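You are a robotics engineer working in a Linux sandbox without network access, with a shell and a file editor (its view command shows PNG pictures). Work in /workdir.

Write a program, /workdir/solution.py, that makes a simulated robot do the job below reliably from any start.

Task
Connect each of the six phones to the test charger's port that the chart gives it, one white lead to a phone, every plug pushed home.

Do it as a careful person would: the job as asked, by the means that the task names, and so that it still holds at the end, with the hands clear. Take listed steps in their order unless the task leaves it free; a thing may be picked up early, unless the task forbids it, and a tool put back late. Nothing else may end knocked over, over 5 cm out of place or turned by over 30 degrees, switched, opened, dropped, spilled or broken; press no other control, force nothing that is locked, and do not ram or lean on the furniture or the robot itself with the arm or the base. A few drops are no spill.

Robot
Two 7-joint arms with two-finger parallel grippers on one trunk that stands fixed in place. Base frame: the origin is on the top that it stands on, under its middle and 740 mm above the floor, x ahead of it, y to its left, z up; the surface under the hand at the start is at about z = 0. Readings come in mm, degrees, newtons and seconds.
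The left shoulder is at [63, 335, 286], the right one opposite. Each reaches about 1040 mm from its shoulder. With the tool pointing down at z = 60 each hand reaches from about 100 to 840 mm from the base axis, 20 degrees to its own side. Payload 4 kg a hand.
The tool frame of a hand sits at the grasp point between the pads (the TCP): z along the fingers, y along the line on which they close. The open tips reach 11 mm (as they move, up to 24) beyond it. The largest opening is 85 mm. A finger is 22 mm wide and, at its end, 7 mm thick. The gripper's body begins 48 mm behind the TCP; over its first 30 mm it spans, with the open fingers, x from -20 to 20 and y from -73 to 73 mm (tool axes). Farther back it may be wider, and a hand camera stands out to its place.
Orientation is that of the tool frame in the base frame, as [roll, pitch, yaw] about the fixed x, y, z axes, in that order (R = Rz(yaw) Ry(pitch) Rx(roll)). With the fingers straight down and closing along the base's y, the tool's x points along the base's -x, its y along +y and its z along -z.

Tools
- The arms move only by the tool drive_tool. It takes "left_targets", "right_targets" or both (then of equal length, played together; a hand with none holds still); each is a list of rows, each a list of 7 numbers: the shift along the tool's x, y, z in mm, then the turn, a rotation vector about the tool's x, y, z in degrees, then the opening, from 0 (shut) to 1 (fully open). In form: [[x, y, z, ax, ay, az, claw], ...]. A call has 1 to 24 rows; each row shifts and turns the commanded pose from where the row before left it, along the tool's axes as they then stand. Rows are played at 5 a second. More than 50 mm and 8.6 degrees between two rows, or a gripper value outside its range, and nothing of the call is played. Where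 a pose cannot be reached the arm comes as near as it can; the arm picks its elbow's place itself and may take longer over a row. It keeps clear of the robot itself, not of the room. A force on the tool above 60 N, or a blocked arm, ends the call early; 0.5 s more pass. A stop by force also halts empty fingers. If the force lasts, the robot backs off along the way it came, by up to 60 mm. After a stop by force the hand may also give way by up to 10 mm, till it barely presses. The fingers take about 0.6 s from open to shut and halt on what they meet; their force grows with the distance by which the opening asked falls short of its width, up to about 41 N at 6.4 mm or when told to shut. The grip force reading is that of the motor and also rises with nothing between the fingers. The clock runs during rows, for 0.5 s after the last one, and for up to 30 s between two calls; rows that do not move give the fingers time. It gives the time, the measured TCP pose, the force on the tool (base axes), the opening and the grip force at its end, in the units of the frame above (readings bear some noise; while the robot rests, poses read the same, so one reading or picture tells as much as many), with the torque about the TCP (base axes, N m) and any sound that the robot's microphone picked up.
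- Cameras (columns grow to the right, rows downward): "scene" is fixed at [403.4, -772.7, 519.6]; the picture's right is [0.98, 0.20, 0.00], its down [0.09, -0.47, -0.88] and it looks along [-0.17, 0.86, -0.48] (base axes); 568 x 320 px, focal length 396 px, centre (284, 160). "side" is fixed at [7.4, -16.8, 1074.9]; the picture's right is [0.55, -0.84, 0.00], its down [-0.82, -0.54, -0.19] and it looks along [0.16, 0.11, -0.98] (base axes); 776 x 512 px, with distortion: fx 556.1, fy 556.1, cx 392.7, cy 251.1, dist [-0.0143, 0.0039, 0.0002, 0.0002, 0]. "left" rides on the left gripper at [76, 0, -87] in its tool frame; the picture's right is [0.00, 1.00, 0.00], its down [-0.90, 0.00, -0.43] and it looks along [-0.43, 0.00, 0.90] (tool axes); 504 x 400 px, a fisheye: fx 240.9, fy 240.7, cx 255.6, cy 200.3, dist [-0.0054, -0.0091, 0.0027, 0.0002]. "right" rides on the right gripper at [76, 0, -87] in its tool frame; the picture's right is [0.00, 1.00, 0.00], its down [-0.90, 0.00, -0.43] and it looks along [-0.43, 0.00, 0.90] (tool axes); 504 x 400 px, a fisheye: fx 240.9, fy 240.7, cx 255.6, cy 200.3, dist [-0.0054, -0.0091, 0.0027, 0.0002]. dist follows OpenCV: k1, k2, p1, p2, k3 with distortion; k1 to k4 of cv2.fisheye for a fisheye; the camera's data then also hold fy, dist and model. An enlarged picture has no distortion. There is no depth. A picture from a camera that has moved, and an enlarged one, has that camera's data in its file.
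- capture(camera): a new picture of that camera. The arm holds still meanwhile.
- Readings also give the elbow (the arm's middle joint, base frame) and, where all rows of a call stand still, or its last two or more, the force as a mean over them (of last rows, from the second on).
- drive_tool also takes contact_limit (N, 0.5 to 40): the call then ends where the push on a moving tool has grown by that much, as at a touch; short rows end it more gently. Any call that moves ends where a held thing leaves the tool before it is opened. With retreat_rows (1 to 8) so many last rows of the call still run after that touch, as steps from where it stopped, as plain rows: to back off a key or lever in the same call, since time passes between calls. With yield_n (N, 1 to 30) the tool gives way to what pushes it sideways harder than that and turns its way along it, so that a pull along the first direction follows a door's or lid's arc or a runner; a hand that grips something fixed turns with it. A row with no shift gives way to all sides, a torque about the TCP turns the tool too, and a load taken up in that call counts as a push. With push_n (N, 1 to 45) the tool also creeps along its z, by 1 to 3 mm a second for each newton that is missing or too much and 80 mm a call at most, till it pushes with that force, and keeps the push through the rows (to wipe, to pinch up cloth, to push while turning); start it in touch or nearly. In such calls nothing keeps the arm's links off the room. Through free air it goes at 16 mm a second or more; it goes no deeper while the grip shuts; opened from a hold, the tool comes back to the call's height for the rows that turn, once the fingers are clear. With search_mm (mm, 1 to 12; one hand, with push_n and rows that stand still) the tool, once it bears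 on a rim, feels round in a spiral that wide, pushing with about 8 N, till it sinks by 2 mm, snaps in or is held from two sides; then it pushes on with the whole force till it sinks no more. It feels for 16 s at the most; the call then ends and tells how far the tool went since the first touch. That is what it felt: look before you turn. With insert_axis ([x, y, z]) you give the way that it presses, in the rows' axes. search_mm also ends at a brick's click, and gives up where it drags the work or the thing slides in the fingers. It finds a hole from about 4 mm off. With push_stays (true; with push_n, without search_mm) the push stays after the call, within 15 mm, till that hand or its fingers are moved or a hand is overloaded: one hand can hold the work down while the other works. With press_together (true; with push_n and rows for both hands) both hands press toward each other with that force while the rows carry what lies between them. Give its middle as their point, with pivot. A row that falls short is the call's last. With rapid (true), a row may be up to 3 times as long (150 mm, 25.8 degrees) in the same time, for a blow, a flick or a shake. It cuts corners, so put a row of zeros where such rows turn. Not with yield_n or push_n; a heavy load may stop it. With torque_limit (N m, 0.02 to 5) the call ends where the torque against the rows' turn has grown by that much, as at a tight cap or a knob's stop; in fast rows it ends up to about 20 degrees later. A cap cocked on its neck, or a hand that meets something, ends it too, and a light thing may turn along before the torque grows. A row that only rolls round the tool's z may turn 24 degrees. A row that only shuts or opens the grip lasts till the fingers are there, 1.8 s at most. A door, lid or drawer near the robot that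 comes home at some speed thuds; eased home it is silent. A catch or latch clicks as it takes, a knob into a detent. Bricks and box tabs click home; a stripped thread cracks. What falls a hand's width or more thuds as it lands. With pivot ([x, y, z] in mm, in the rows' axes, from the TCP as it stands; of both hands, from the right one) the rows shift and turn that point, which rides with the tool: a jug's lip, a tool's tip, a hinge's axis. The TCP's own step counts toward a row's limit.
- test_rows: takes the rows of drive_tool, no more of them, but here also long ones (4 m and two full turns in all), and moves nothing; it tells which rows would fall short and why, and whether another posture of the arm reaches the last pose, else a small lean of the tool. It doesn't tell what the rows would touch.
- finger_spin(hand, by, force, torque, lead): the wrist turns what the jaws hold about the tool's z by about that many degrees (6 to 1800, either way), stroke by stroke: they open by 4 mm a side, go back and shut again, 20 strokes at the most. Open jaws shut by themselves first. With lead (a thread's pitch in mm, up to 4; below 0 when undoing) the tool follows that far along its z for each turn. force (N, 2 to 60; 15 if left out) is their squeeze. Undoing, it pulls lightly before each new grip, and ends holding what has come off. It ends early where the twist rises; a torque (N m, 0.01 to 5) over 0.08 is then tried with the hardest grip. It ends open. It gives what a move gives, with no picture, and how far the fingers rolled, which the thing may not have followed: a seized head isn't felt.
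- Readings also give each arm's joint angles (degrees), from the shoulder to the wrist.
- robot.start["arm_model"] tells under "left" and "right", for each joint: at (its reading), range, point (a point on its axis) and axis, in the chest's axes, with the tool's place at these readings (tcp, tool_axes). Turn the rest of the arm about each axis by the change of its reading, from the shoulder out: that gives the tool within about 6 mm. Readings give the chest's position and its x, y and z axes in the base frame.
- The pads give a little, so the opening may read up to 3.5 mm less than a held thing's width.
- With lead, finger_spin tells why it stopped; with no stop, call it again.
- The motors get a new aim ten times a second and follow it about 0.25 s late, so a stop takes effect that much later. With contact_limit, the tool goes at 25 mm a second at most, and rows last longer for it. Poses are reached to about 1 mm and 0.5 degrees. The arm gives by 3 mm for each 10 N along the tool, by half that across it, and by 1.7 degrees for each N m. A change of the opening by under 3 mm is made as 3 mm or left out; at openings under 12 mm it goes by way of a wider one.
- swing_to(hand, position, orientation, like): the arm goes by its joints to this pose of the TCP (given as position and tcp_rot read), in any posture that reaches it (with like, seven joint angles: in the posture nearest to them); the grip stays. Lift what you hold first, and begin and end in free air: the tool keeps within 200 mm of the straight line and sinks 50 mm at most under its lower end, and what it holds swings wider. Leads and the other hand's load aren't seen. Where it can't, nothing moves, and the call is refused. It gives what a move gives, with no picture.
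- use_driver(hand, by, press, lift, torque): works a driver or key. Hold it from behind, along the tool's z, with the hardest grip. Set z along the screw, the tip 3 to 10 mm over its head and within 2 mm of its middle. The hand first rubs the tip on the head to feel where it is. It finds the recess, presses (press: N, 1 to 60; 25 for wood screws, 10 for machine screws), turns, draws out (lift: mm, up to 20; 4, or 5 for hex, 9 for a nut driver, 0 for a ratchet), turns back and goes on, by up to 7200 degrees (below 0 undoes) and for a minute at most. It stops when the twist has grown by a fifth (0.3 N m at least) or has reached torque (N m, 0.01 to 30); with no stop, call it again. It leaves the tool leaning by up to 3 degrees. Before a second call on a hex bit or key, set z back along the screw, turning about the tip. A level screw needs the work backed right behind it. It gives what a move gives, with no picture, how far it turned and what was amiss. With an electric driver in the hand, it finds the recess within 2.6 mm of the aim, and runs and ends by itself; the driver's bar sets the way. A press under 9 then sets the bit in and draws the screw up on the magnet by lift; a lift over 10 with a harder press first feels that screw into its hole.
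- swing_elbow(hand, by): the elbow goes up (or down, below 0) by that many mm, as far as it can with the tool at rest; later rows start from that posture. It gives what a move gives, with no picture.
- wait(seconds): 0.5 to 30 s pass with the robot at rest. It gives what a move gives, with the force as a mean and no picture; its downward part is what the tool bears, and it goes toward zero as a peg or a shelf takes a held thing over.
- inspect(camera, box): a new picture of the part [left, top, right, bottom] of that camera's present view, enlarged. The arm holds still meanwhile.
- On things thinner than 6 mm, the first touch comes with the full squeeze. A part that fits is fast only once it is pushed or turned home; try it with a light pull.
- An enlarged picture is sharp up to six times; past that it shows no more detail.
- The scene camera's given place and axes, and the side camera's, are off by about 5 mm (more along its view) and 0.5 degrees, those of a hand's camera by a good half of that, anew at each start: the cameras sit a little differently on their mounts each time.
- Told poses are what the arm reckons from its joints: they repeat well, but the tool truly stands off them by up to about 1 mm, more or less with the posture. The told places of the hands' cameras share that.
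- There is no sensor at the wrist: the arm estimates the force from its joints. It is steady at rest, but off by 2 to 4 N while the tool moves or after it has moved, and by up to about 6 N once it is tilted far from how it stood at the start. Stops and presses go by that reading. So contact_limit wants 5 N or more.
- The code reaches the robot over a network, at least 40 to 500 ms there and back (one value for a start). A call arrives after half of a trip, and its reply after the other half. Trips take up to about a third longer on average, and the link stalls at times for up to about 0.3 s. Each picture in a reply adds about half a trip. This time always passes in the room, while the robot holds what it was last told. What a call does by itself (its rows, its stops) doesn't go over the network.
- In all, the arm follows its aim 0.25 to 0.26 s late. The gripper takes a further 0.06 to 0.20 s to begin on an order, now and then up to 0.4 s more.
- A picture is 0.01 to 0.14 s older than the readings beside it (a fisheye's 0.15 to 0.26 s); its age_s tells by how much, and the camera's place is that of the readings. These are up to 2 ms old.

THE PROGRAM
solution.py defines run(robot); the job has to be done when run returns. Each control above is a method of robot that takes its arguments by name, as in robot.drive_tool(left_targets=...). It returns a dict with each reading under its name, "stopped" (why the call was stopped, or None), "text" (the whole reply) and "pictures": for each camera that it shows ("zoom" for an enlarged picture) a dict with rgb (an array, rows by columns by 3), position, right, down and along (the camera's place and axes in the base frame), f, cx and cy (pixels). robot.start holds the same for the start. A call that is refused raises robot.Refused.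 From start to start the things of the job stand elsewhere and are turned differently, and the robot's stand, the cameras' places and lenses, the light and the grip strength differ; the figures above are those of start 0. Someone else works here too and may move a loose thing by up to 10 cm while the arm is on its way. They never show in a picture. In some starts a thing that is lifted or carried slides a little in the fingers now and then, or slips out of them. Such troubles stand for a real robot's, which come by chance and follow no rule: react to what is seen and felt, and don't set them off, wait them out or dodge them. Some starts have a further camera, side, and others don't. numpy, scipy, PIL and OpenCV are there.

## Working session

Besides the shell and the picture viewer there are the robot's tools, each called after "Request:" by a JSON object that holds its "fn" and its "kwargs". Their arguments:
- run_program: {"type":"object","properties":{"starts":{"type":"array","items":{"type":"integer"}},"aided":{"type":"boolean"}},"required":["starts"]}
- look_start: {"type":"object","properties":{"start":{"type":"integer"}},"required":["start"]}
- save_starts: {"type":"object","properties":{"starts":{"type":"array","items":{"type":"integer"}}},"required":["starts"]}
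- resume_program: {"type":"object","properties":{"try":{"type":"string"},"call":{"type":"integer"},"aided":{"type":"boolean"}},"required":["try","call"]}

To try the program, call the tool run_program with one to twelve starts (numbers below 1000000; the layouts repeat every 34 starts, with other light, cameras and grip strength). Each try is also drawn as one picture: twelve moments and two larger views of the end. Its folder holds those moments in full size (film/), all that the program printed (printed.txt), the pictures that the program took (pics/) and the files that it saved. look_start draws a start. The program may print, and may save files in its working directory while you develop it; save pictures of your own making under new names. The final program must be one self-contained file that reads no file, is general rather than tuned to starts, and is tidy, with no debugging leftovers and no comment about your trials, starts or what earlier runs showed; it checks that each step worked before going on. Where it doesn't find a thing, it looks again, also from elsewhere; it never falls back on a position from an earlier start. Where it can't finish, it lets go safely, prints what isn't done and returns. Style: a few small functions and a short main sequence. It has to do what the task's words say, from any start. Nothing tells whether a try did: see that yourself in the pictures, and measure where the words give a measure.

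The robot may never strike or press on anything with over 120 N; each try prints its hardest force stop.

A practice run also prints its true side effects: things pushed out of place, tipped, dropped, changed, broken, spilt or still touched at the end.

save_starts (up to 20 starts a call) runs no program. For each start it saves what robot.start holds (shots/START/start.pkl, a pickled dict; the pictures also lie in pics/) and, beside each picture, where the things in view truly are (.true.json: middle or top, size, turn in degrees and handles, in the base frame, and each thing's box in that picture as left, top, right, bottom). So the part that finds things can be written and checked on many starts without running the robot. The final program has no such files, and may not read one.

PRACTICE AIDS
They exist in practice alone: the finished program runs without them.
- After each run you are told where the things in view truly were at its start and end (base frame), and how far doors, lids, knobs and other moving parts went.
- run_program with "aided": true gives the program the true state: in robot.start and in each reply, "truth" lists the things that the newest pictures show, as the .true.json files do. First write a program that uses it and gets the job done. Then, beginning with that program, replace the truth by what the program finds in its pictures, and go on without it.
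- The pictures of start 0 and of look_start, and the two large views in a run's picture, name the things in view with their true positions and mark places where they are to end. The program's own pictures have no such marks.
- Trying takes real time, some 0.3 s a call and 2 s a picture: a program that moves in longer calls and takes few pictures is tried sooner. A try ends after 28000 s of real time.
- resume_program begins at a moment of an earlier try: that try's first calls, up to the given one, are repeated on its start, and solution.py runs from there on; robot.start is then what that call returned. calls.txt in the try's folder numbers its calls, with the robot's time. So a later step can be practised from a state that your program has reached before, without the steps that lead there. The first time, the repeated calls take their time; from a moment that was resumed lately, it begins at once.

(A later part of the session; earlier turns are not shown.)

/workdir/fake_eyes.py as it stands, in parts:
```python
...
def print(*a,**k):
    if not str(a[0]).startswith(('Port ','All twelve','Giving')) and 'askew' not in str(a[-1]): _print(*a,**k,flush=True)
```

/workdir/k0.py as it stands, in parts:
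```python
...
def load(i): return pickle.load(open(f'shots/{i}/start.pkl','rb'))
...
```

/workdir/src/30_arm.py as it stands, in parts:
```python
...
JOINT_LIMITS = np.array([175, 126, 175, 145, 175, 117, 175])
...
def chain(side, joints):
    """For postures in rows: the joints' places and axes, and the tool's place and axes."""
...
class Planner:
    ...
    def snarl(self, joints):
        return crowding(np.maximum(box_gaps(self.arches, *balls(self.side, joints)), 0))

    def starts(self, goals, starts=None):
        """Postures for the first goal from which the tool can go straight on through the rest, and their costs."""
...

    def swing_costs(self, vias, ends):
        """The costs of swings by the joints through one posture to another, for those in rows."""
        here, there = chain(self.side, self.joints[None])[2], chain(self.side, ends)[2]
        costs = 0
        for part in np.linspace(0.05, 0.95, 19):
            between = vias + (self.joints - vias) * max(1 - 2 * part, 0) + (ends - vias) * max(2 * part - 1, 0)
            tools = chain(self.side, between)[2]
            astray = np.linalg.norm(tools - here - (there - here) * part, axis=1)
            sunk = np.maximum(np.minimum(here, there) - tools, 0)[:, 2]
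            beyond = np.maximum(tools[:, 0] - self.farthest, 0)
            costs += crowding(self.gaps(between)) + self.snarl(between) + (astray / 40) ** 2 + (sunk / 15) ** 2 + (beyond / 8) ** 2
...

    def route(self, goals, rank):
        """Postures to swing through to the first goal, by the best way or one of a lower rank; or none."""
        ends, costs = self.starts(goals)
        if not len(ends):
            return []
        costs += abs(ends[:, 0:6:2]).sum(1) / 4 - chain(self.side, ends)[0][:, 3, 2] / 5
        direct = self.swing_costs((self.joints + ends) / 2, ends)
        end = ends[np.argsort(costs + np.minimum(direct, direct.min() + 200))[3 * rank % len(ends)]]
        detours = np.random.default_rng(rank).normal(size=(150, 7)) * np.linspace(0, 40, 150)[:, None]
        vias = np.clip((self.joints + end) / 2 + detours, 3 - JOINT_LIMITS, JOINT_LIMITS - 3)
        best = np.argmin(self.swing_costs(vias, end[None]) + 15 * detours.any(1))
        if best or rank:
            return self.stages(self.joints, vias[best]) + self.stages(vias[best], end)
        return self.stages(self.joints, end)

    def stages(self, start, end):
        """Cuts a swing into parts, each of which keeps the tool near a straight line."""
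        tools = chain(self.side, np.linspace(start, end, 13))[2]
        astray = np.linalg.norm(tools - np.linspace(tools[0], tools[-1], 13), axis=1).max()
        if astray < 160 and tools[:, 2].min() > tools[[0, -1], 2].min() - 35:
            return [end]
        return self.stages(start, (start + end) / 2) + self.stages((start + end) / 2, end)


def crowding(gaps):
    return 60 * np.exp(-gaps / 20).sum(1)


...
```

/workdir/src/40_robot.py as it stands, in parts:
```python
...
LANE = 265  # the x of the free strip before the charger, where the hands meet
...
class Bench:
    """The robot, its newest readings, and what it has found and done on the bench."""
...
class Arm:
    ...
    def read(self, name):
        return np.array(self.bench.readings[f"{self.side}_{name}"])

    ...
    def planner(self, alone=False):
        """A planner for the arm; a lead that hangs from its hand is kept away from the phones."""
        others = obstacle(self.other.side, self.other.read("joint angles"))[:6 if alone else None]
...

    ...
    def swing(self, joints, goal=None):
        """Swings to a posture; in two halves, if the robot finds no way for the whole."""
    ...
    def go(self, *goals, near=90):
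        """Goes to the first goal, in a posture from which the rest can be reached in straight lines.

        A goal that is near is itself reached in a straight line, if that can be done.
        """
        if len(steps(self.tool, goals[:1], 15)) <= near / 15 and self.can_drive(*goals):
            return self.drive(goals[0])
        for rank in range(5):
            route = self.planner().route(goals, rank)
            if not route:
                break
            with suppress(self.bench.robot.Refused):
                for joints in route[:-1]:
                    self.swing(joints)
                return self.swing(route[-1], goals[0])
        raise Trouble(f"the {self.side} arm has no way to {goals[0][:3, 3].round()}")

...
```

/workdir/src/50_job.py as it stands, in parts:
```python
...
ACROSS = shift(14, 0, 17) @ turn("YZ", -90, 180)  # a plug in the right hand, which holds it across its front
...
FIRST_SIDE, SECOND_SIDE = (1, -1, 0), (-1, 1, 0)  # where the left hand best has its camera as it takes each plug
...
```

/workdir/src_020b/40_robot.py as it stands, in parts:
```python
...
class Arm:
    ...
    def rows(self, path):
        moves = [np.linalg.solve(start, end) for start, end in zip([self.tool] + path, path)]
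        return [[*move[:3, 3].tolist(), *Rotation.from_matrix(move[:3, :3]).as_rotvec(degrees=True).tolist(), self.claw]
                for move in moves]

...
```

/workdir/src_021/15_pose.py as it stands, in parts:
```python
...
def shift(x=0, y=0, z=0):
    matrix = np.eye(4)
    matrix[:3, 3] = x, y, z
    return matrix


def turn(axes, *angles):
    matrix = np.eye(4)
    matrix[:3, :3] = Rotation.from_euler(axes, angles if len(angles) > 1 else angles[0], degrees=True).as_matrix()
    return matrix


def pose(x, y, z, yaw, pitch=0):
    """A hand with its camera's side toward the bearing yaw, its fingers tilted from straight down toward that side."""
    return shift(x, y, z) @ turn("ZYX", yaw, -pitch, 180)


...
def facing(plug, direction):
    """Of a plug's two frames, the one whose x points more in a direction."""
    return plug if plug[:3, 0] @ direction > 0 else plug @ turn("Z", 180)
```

```bash
cd /workdir; python3 - <<'E'
A='src/30_arm.py';s=open(A).read()
a=s.index("    def swing_costs(");b=s.index("    def stages(")
s=s[:a]+'''    def swing_costs(self, vias, ends):
        """The costs of swings by the joints through one posture to another, for those in rows."""
        here, there = chain(self.side, self.joints[None])[2], chain(self.side, ends)[2]
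        costs, closest = 0, min(self.gaps(self.joints[None])[:, :-8].min(), 0) - 3
        for part in np.linspace(0.05, 0.95, 19):
            between = vias + (self.joints - vias) * max(1 - 2 * part, 0) + (ends - vias) * max(2 * part - 1, 0)
            tools, gaps = chain(self.side, between)[2], self.gaps(between)
            astray = np.linalg.norm(tools - here - (there - here) * part, axis=1)
            sunk = np.maximum(np.minimum(here, there) - tools, 0)[:, 2]
            beyond = np.maximum(tools[:, 0] - self.farthest, 0)
            costs += crowding(gaps) + self.snarl(between) + (astray / 40) ** 2 + (sunk / 15) ** 2 + (beyond / 8) ** 2
            costs[gaps[:, :-8].min(1) < closest] = np.inf
        return costs / 8 + (abs(vias - self.joints).max(1) + abs(ends - vias).max(1)) / 5

    def route(self, goals, attempt):
        """Postures to swing through to the first goal, or none; later attempts take more and more of a detour."""
        ends, costs = self.starts(goals)
        if not len(ends):
            return []
        costs += abs(ends[:, 0:6:2]).sum(1) / 4 - chain(self.side, ends)[0][:, 3, 2] / 5
        random, order = np.random.default_rng(attempt), np.argsort(costs + abs(ends - self.joints).max(1) / 5)
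        tried = np.r_[order[:0 if attempt else 60], random.choice(order[:20 * attempt + 20], 250)]
        detours = random.normal(size=(len(tried), 7)) * np.r_[[0] * (len(tried) - 250), np.linspace(5 * attempt + 5, 45, 250)][:, None]
        vias = np.clip((self.joints + ends[tried]) / 2 + detours, 3 - JOINT_LIMITS, JOINT_LIMITS - 3)
        costs = costs[tried] + self.swing_costs(vias, ends[tried]) + 15 * detours.any(1)
        best = costs.argmin()
        if np.isinf(costs[best]):
            return []
        if detours[best].any():
            return self.stages(self.joints, vias[best]) + self.stages(vias[best], ends[tried[best]])
        return self.stages(self.joints, ends[tried[best]])

'''+s[b:]
open(A,'w').write(s)
B='src/40_robot.py';s=open(B).read()
s=s.replace('''        for rank in range(5):
            route = self.planner().route(goals, rank)
            if not route:
                break
            with suppress(self.bench.robot.Refused):
                for joints in route[:-1]:
                    self.swing(joints)
                return self.swing(route[-1], goals[0])
''','''        for attempt in range(4):
            route = self.planner().route(goals, attempt)
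            with suppress(self.bench.robot.Refused):
                for joints in route:
                    self.swing(joints, goals[0] if joints is route[-1] else None)
                if route:
                    return
''')
open(B,'w').write(s)
E
cat > e2.py <<'E'
import sys,glob,pickle
exec(''.join(open(f).read() for f in sorted(glob.glob('/workdir/src/*.py'))))
class RB: pass
r=RB();r.start=pickle.load(open(f'shots/9/start.pkl','rb'));b=Bench(r);b.phones=np.array([468,-5,0]);b.charger=np.array([367,-8,14]);b.pairs=[1,0,3,2,5,4]
PL,PR=b.left.planner(alone=True),b.right.planner(alone=True)
for z in (400,360):
  for pitch in (60,75,90):
    take=pose(LANE,140,z,90,pitch);out=[]
    for lean in (-25,-12,0,12,25):
        plug=facing(take@ACROSS@turn('Z',90),FIRST_SIDE);hold=plug@np.linalg.inv(shift(z=23)@turn('Y',lean))
        out.append(min(PL.starts([hold,hold@shift(z=-70)])[1],default=999))
    print(z,pitch,np.round(out),min(PR.starts([take@shift(z=-110),take])[1],default=999))
E
python3 e2.py
```

```text
400 60 [174.  52.  32.  49. 999.] 0.014416015091738257
400 75 [999.  62.  34. 471. 999.] 25.50229302133909
400 90 [119.  32.  44. 999. 999.] 999
360 60 [202.  43.  19.  34.  67.] 5.436304735150342
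360 75 [999.  67.  20.  36. 369.] 35.48200989120653
360 90 [135.  26.  27.  57. 999.] 999
```

```bash
cd /workdir && ls && wc -l src/*
```

```text
__pycache__
a1.py
a2.py
a3.py
a4.py
allfake.sh
b1.py
b2.py
b3.py
b4.py
b5.py
b6.py
b7.py
b8.py
build.py
c1.py
d1.py
d2.py
d3.py
d4.py
d5.py
d6.py
dance.py
data.pkl
dev_tail.py
dv.py
e1.py
e2.py
emu.py
fake.py
fake_eyes.py
fp.py
k0.py
k1.py
lg.sh
lg2.sh
lib0.py
m1.py
mkdata.py
mont.py
pics
runs
sheet.py
shots
solution.py
src
src_019
src_020
src_020b
src_021
st.py
start0
t1.py
tcal.py
tg.py
tpick.py
tpl.py
tplan.py
truth.py
tst.py
v
x1.py
x2.py
x3.py
   27 src/10_head.py
   51 src/15_pose.py
  246 src/20_view.py
  189 src/30_arm.py
  153 src/40_robot.py
  505 src/50_job.py
 1171 total
```

```bash
cd /workdir && cat src/10_head.py src/15_pose.py src/30_arm.py
```

```text
"""Connects each phone to the charger port that the chart gives it.

A lead lies flat, but its plugs go in upright.  So the right hand takes a plug
across its front and passes it to the left hand, which takes it from behind and
plugs it in.  The lead's other plug is caught while it hangs from the left hand.

Lengths are in mm and angles in degrees.  Poses are 4 x 4 matrices.  A plug's
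frame lies in the middle of its body, with z toward its tip and y across its width.
"""
import re
import warnings
from collections import namedtuple
from contextlib import suppress

import cv2
import numpy as np
from scipy.optimize import linear_sum_assignment
from scipy.spatial.distance import cdist
from scipy.spatial.transform import Rotation

warnings.filterwarnings("ignore", "Gimbal lock")

LEFT, RIGHT = "left", "right"

# Offsets from the middle of their row, from left to right, which is from port 1 to port 6.
PORTS, PHONES, COLUMNS = (pitch * np.linspace(2.5, -2.5, 6) for pitch in (42, 80, 67.5))
CHARGER_TOP, PHONE_TOP = 38.5, 146.5


# ---------------------------------------------------------------- poses

def shift(x=0, y=0, z=0):
    matrix = np.eye(4)
    matrix[:3, 3] = x, y, z
    return matrix


def turn(axes, *angles):
    matrix = np.eye(4)
    matrix[:3, :3] = Rotation.from_euler(axes, angles if len(angles) > 1 else angles[0], degrees=True).as_matrix()
    return matrix


def pose(x, y, z, yaw, pitch=0):
    """A hand with its camera's side toward the bearing yaw, its fingers tilted from straight down toward that side."""
    return shift(x, y, z) @ turn("ZYX", yaw, -pitch, 180)


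def steps(start, goals, stride=40):
    """Poses in straight lines from start through the goals, near enough together for one row each."""
    path = []
    for goal in goals:
        way = goal[:3, 3] - start[:3, 3]
        twist = Rotation.from_matrix(start[:3, :3].T @ goal[:3, :3]).as_rotvec()
        count = int(np.ceil(max(np.linalg.norm(way) / stride, np.degrees(np.linalg.norm(twist)) / 7, 1e-3)))
        for part in np.arange(1, count + 1) / count:
            path.append(shift(*way * part) @ start)
            path[-1][:3, :3] = start[:3, :3] @ Rotation.from_rotvec(twist * part).as_matrix()
        start = goal
    return path


def grid(*ranges):
    return np.stack(np.meshgrid(*ranges, indexing="ij"), -1).reshape(-1, len(ranges)).astype(float)


def above(place, height):
    return shift(z=height) @ place


def moved(frame, offsets):
    """A frame shifted along its x, y and z, then tilted about its x and y, then twisted about its z."""
    return frame @ shift(*offsets[:3]) @ turn("XYZ", *offsets[3:])


def facing(plug, direction):
    """Of a plug's two frames, the one whose x points more in a direction."""
    return plug if plug[:3, 0] @ direction > 0 else plug @ turn("Z", 180)


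# ---------------------------------------------------------------- postures

UPPER_ARM, FOREARM, HAND = 421, 314.5, 309.5
SHOULDER = {LEFT: np.array([60, 335, 286]), RIGHT: np.array([60, -335, 286])}
SENSE = {LEFT: np.array([-1, 1, 1, 1, 1, 1, 1]), RIGHT: np.array([1, 1, -1, 1, -1, 1, -1])}
JOINT_LIMITS = np.array([175, 126, 175, 145, 175, 117, 175])
JOINT_MARGINS = np.array([10, 10, 10, 2, 10, 6, 10])
# Balls (x, y, z, radius) in the tool frame that enclose the wrist, the hand and its camera.
HAND_BALLS = np.array([[0, 0, -255, 47], [0, 0, -200, 47], [0, 0, -150, 47], [0, 0, -105, 45], [-30, 0, -100, 27],
                       [50, 0, -98, 27], [78, 0, -98, 27], [0, 45, -68, 20], [0, -45, -68, 20], [0, 0, -25, 22],
                       [0, 12, 5, 12], [0, -12, 5, 12]])


def chain(side, joints):
    """For postures in rows: the joints' places and axes, and the tool's place and axes."""
    place, axes = np.tile(SHOULDER[side], (len(joints), 1)), np.tile(np.eye(3), (len(joints), 1, 1))
    places, hinges = [], []
    for joint, length in enumerate((0, 0, UPPER_ARM, 0, FOREARM, 0, HAND)):
        hinge = np.eye(3)[2 - joint % 2] * SENSE[side][joint]
        places.append(place)
        hinges.append(axes @ hinge)
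        axes = axes @ Rotation.from_rotvec(joints[:, joint, None] * hinge, degrees=True).as_matrix()
        place = place + length * axes[:, :, 2]
    return np.stack(places, 1), np.stack(hinges, 1), place, axes * [-1, -1, 1]


def postures(side, goal):
    """Joint angles that put the tool at a pose, for all the places of the elbow."""
    wrist = goal[:3, 3] - HAND * goal[:3, 2] - SHOULDER[side]
    reach = np.linalg.norm(wrist)
    if not UPPER_ARM - FOREARM < reach < UPPER_ARM + FOREARM:
        return np.zeros((0, 7))
    along = (UPPER_ARM ** 2 + reach ** 2 - FOREARM ** 2) / (2 * reach)
    up = np.cross(np.cross(wrist, [0, 0, 1]), wrist)
    up *= np.sqrt(UPPER_ARM ** 2 - along ** 2) / np.linalg.norm(up)
    swivels = Rotation.from_rotvec(np.outer(np.arange(-88, 90, 5), wrist / reach), degrees=True)
    upper = (wrist * along / reach + swivels.apply(up)) / UPPER_ARM
    lower = (wrist - upper * UPPER_ARM) / FOREARM
    bend = np.arccos(upper[0] @ lower[0])
    hinge = np.cross(upper, lower) / np.sin(bend)
    frames = [Rotation.from_matrix(np.stack([np.cross(hinge, link), hinge, link], -1)) for link in (upper, lower)]
    last = frames[1].inv() * Rotation.from_matrix(goal[:3, :3] * [-1, -1, 1])
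    angles = np.degrees(np.c_[frames[0].as_euler("ZYZ"), np.full(len(upper), bend), last.as_euler("ZYZ")])
    for first in (0, 4):
        flipped = angles.copy()
        flipped[:, first:first + 3] = angles[:, first:first + 3] * [1, -1, 1] + [180, 0, 180]
        angles = np.vstack([angles, flipped])
    angles = (angles * SENSE[side] + 180) % 360 - 180
    return angles[(abs(angles) < JOINT_LIMITS - JOINT_MARGINS).all(1)]


def follow(side, joints, goal):
    """Where postures come to when the tool takes a short step to a pose, moving the joints least."""
    for _ in range(3):
        places, hinges, place, axes = chain(side, joints)
        error = np.c_[goal[:3, 3] - place, 1000 * Rotation.from_matrix(goal[:3, :3] @ axes.swapaxes(1, 2)).as_rotvec()]
        rates = np.concatenate([np.cross(hinges, place[:, None] - places), 1000 * hinges], 2)
        change = rates @ np.linalg.solve(rates.swapaxes(1, 2) @ rates + 10 * np.eye(6), error[..., None])
        joints = joints + np.degrees(change[..., 0])
    return joints, (np.linalg.norm(error, axis=1) < 3) & (abs(joints) < JOINT_LIMITS - JOINT_MARGINS).all(1)


def balls(side, joints):
    """For postures in rows, the middles of balls that enclose the arm; and their radii."""
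    places, _, place, axes = chain(side, joints)
    links = [places[:, a] + (places[:, b] - places[:, a]) * part for a, b in ((0, 3), (3, 4)) for part in np.arange(2, 9) / 8]
    hand = place[:, None] + HAND_BALLS[:, :3] @ axes.swapaxes(1, 2)
    return np.concatenate([np.stack(links, 1), hand], 1), np.r_[np.full(len(links), 52), HAND_BALLS[:, 3]]


def base(side):
    return np.linspace(SHOULDER[side] * [1, 1, 0], SHOULDER[side], 6)


def furniture(phones, ports):
    """Boxes (lowest corner, highest corner) that the arms have to keep out of."""
    (x, y), far = phones[:2], 3000
    return np.array([
        [[-far, -far, -far], [far, far, -20]],  # table
        [[-far, y + 475, -far], [far, far, far]],  # left wall
        [[-far, -far, -far], [-190, far, far]],  # behind the robot
        [[x + 270, -far, -far], [far, far, far]],  # front wall
        [[x + 80, y - 280, 0], [far, y + 280, 150]], [[x + 150, y - 280, 0], [far, y + 280, 275]],  # chart
        [[x + 20, -far, 0], [far, y - 280, 130]],  # bottles and cards
        [[x - 255, y - 660, 0], [x + 20, y - 410, 33]],  # caddy
        [[x - 6, y - 235, 0], [x + 6, y + 235, PHONE_TOP]], [[x - 18, y - 245, 0], [x + 18, y + 245, 45]],  # rack
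        [[-100, -28, 0], [85, 28, 75]], [[-100, -30, 0], [10, 30, 1100]],  # the camera's pole
        *([port - [35, 31, CHARGER_TOP], port + [35, 31, 0]] for port in ports)])


def arch(port, phone):
    """The box round a finished cord, which rises from its sockets and bows to the left."""
    return [np.minimum(port, phone) - [60, 30, CHARGER_TOP], np.maximum(port, phone) + [40, 90, 90]]


def box_gaps(boxes, middles, radii):
    outside = np.maximum(boxes[:, 0] - middles[:, :, None], middles[:, :, None] - boxes[:, 1])
    return np.linalg.norm(np.maximum(outside, 0), axis=3).min(2, initial=np.inf) - radii


class Planner:
    """Finds ways for an arm: out of the furniture, off the other arm's balls, and as far as can be clear of arches."""

    def __init__(self, side, joints, boxes, arches, others, farthest):
        self.side, self.joints, self.farthest = side, joints, farthest
        self.boxes, self.arches, self.others = boxes, arches, others

    def gaps(self, joints):
        middles, radii = balls(self.side, joints)
        apart = np.linalg.norm(middles[:, :, None] - self.others[:, :3], axis=3) - self.others[:, 3]
        trunk = np.concatenate([middles[:, :4], np.tile(base(self.side), (len(joints), 1, 1))], 1)
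        own = np.linalg.norm(middles[:, -12:, None] - trunk[:, None], axis=3).min(2) - 50 - radii[-12:]
        return np.c_[own, box_gaps(self.boxes, middles, radii), apart.min(2) - radii]

    def snarl(self, joints):
        return crowding(np.maximum(box_gaps(self.arches, *balls(self.side, joints)), 0))

    def starts(self, goals, starts=None):
        """Postures for the first goal from which the tool can go straight on through the rest, and their costs."""
        starts = ends = postures(self.side, goals[0]) if starts is None else starts
        costs = np.zeros((len(starts), 2))
        for step in steps(goals[0], goals):
            if not len(starts):
                break
            ends, reached = follow(self.side, ends, step)
            gaps = self.gaps(ends)[:, :-8]  # the hands themselves may meet
            strain = 2 * np.maximum(abs(ends) - JOINT_LIMITS + 25, 0).sum(1)
            costs = np.maximum(costs, np.c_[crowding(gaps) + strain, self.snarl(ends)])
            starts, ends, costs = (part[reached & (gaps.min(1) > 0)] for part in (starts, ends, costs))
        return starts, costs.sum(1)

    def swing_costs(self, vias, ends):
        """The costs of swings by the joints through one posture to another, for those in rows."""
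        here, there = chain(self.side, self.joints[None])[2], chain(self.side, ends)[2]
        costs, closest = 0, min(self.gaps(self.joints[None])[:, :-8].min(), 0) - 3
        for part in np.linspace(0.05, 0.95, 19):
            between = vias + (self.joints - vias) * max(1 - 2 * part, 0) + (ends - vias) * max(2 * part - 1, 0)
            tools, gaps = chain(self.side, between)[2], self.gaps(between)
            astray = np.linalg.norm(tools - here - (there - here) * part, axis=1)
            sunk = np.maximum(np.minimum(here, there) - tools, 0)[:, 2]
            beyond = np.maximum(tools[:, 0] - self.farthest, 0)
            costs += crowding(gaps) + self.snarl(between) + (astray / 40) ** 2 + (sunk / 15) ** 2 + (beyond / 8) ** 2
            costs[gaps[:, :-8].min(1) < closest] = np.inf
        return costs / 8 + (abs(vias - self.joints).max(1) + abs(ends - vias).max(1)) / 5

    def route(self, goals, attempt):
        """Postures to swing through to the first goal, or none; later attempts take more and more of a detour."""
        ends, costs = self.starts(goals)
        if not len(ends):
            return []
        costs += abs(ends[:, 0:6:2]).sum(1) / 4 - chain(self.side, ends)[0][:, 3, 2] / 5
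        random, order = np.random.default_rng(attempt), np.argsort(costs + abs(ends - self.joints).max(1) / 5)
        tried = np.r_[order[:0 if attempt else 60], random.choice(order[:20 * attempt + 20], 250)]
        detours = random.normal(size=(len(tried), 7)) * np.r_[[0] * (len(tried) - 250), np.linspace(5 * attempt + 5, 45, 250)][:, None]
        vias = np.clip((self.joints + ends[tried]) / 2 + detours, 3 - JOINT_LIMITS, JOINT_LIMITS - 3)
        costs = costs[tried] + self.swing_costs(vias, ends[tried]) + 15 * detours.any(1)
        best = costs.argmin()
        if np.isinf(costs[best]):
            return []
        if detours[best].any():
            return self.stages(self.joints, vias[best]) + self.stages(vias[best], ends[tried[best]])
        return self.stages(self.joints, ends[tried[best]])

    def stages(self, start, end):
        """Cuts a swing into parts, each of which keeps the tool near a straight line."""
        tools = chain(self.side, np.linspace(start, end, 13))[2]
        astray = np.linalg.norm(tools - np.linspace(tools[0], tools[-1], 13), axis=1).max()
        if astray < 160 and tools[:, 2].min() > tools[[0, -1], 2].min() - 35:
            return [end]
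        return self.stages(start, (start + end) / 2) + self.stages((start + end) / 2, end)


def crowding(gaps):
    return 60 * np.exp(-gaps / 20).sum(1)


def obstacle(side, joints):
    """Balls (x, y, z, radius) that enclose an arm: six for its base, then the rest."""
    middles, radii = balls(side, joints[None])
    return np.c_[np.vstack([base(side), middles[0]]), np.r_[[48] * 6, radii]]


def within_reach(side, goal):
    """The goal, with the hand leaning out from the shoulder if it is far away."""
    wrist = goal[:3, 3] - HAND * goal[:3, 2] - SHOULDER[side]
    bearing, lean = np.degrees(np.arctan2(wrist[1], wrist[0])), np.clip((np.linalg.norm(wrist) - 600) / 5, 0, 30)
    return shift(*goal[:3, 3]) @ turn("ZYZ", bearing, -lean, -bearing) @ shift(*-goal[:3, 3]) @ goal
```

```bash
cd /workdir && cat src/40_robot.py
```

```text
# ---------------------------------------------------------------- the robot

PARKED = {LEFT: pose(520, 335, 520, 0, 45), RIGHT: pose(420, -335, 420, 0, 20)}
LANE = 265  # the x of the free strip before the charger, where the hands meet
WIDE, THICK, TIP = 13, 8, 7  # a plug's body, and the length of its tip
ANY = 2000  # farther than any move
AJAR = 0.4  # an opening that leaves some room on either side of a plug


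class Trouble(Exception):
    """A step did not work."""


class Bench:
    """The robot, its newest readings, and what it has found and done on the bench."""

    def __init__(self, robot):
        self.robot, self.readings = robot, robot.start
        self.left, self.right = Arm(self, LEFT), Arm(self, RIGHT)
        self.phones = np.array([400, max(self.left.tool[1, 3] - 380, 0), 0])  # as near as the walls can be
        self.charger = self.pairs = None
        self.plugged = [0] * 6  # for each port, how many plugs of its lead are home
        self.lying = []  # the plugs that were last seen on the table
        self.missed = []  # those that the fingers have failed to get
        self.sounds = []  # a plug goes home with a snap, and comes out with a pop

    def call(self, control, may_stop=False, **arguments):
        reply = getattr(self.robot, control)(**arguments)
        self.sounds += re.findall(r"\b(snap|pop)\b", reply["text"].partition("heard:")[2])
        if "left_position" in reply:
            self.readings = reply
        if reply["stopped"] and not may_stop:
            raise Trouble(reply["stopped"])
        return reply

    def port(self, number):
        x, y, yaw = self.charger
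        return shift(x, y, CHARGER_TOP) @ turn("Z", yaw) @ shift(y=PORTS[number])

    def phone(self, port):
        x, y, yaw = self.phones
        return shift(x, y, PHONE_TOP) @ turn("Z", yaw) @ shift(y=PHONES[self.pairs[port]])

    def boxes(self):
        ports = [] if self.charger is None else [self.port(number)[:3, 3] for number in range(6)]
        arches = [arch(ports[port], self.phone(port)[:3, 3]) for port in range(6) if self.plugged[port] == 2]
        return furniture(self.phones, ports), np.reshape(arches, (-1, 2, 3))


class Arm:
    """An arm with its hand and camera."""

    def __init__(self, bench, side):
        self.bench, self.side, self.claw = bench, side, 1.0
        self.grip = np.eye(4)  # the pose in the tool of the plug that it holds
        camera = np.eye(4)
        camera[:3] = np.column_stack([bench.readings["pictures"][side][key] for key in ("right", "down", "along", "position")])
        self.mount = np.linalg.solve(self.tool, camera)

    def read(self, name):
        return np.array(self.bench.readings[f"{self.side}_{name}"])

    @property
    def other(self):
        return self.bench.left if self.side == RIGHT else self.bench.right

    @property
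    def tool(self):
        return shift(*self.read("position")) @ turn("xyz", *self.read("tcp_rot"))

    @property
    def holds(self):
        return self.claw == 0 and THICK - 1.5 < self.read("opening") < WIDE + 4

    @property
    def across(self):
        """Across which of a plug's sizes the fingers are shut, if they lie flat on its body."""
        opening = self.read("opening")
        return WIDE if -1.1 < opening - WIDE < 0.7 else THICK if -1.1 < opening - THICK < 0.1 else None

    def drive(self, *goals, stride=40, **options):
        """Goes through the goals in straight lines."""
        path = steps(self.tool, goals, stride)
        moves = [np.linalg.solve(start, end) for start, end in zip([self.tool] + path, path)]
        rows = [[*move[:3, 3].tolist(), *Rotation.from_matrix(move[:3, :3]).as_rotvec(degrees=True).tolist(), self.claw]
                for move in moves]
        for first in range(0, len(rows), 24):
            self.bench.call("drive_tool", **{f"{self.side}_targets": rows[first:first + 24]}, **options)

    def set_claw(self, claw):
        if claw != self.claw:
            self.claw = claw
            self.drive(self.tool, self.tool)

    def planner(self, alone=False):
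        """A planner for the arm; a lead that hangs from its hand is kept away from the phones."""
        others = obstacle(self.other.side, self.other.read("joint angles"))[:6 if alone else None]
        return Planner(self.side, self.read("joint angles"), *self.bench.boxes(), others, LANE + 35 if self.holds else np.inf)

    def can_drive(self, *goals):
        return len(self.planner().starts([self.tool, *goals], self.read("joint angles")[None])[0]) > 0

    def swing(self, joints, goal=None):
        """Swings to a posture; in two halves, if the robot finds no way for the whole."""
        _, _, (place,), (axes,) = chain(self.side, joints[None])
        if goal is not None:
            place, axes = goal[:3, 3], goal[:3, :3]
        try:
            self.bench.call("swing_to", hand=self.side, position=place.tolist(), like=joints.tolist(),
                            orientation=Rotation.from_matrix(axes).as_euler("xyz", degrees=True).tolist())
        except self.bench.robot.Refused:
            if abs(joints - self.read("joint angles")).max() < 25:
                raise
            self.swing((joints + self.read("joint angles")) / 2)
            self.swing(joints, goal)

    def go(self, *goals, near=90):
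        """Goes to the first goal, in a posture from which the rest can be reached in straight lines.

        A goal that is near is itself reached in a straight line, if that can be done.
        """
        if len(steps(self.tool, goals[:1], 15)) <= near / 15 and self.can_drive(*goals):
            return self.drive(goals[0])
        for attempt in range(4):
            route = self.planner().route(goals, attempt)
            with suppress(self.bench.robot.Refused):
                for joints in route:
                    self.swing(joints, goals[0] if joints is route[-1] else None)
                if route:
                    return
        raise Trouble(f"the {self.side} arm has no way to {goals[0][:3, 3].round()}")

    def park(self):
        if not np.allclose(self.tool, PARKED[self.side], atol=5):
            self.go(PARKED[self.side])

    def grasp(self, flat=False):
        """Shuts the fingers on a plug, flat on two of its faces if that is asked for; else opens them and backs off."""
        self.set_claw(0)
        note("closed", self.side, self.read("opening"))
        if not self.holds or flat and not self.across:
            self.let_go(60)
            raise Trouble(f"the {self.side} hand did not get the plug")

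    def let_go(self, back):
        self.set_claw(AJAR)
        self.drive(self.tool @ shift(z=-back))

    def look(self, box=None):
        reply = self.bench.call("inspect", camera=self.side, box=box) if box else self.bench.call("capture", camera=self.side)
        return View(reply["pictures"]["zoom" if box else self.side], self.tool @ self.mount)
```

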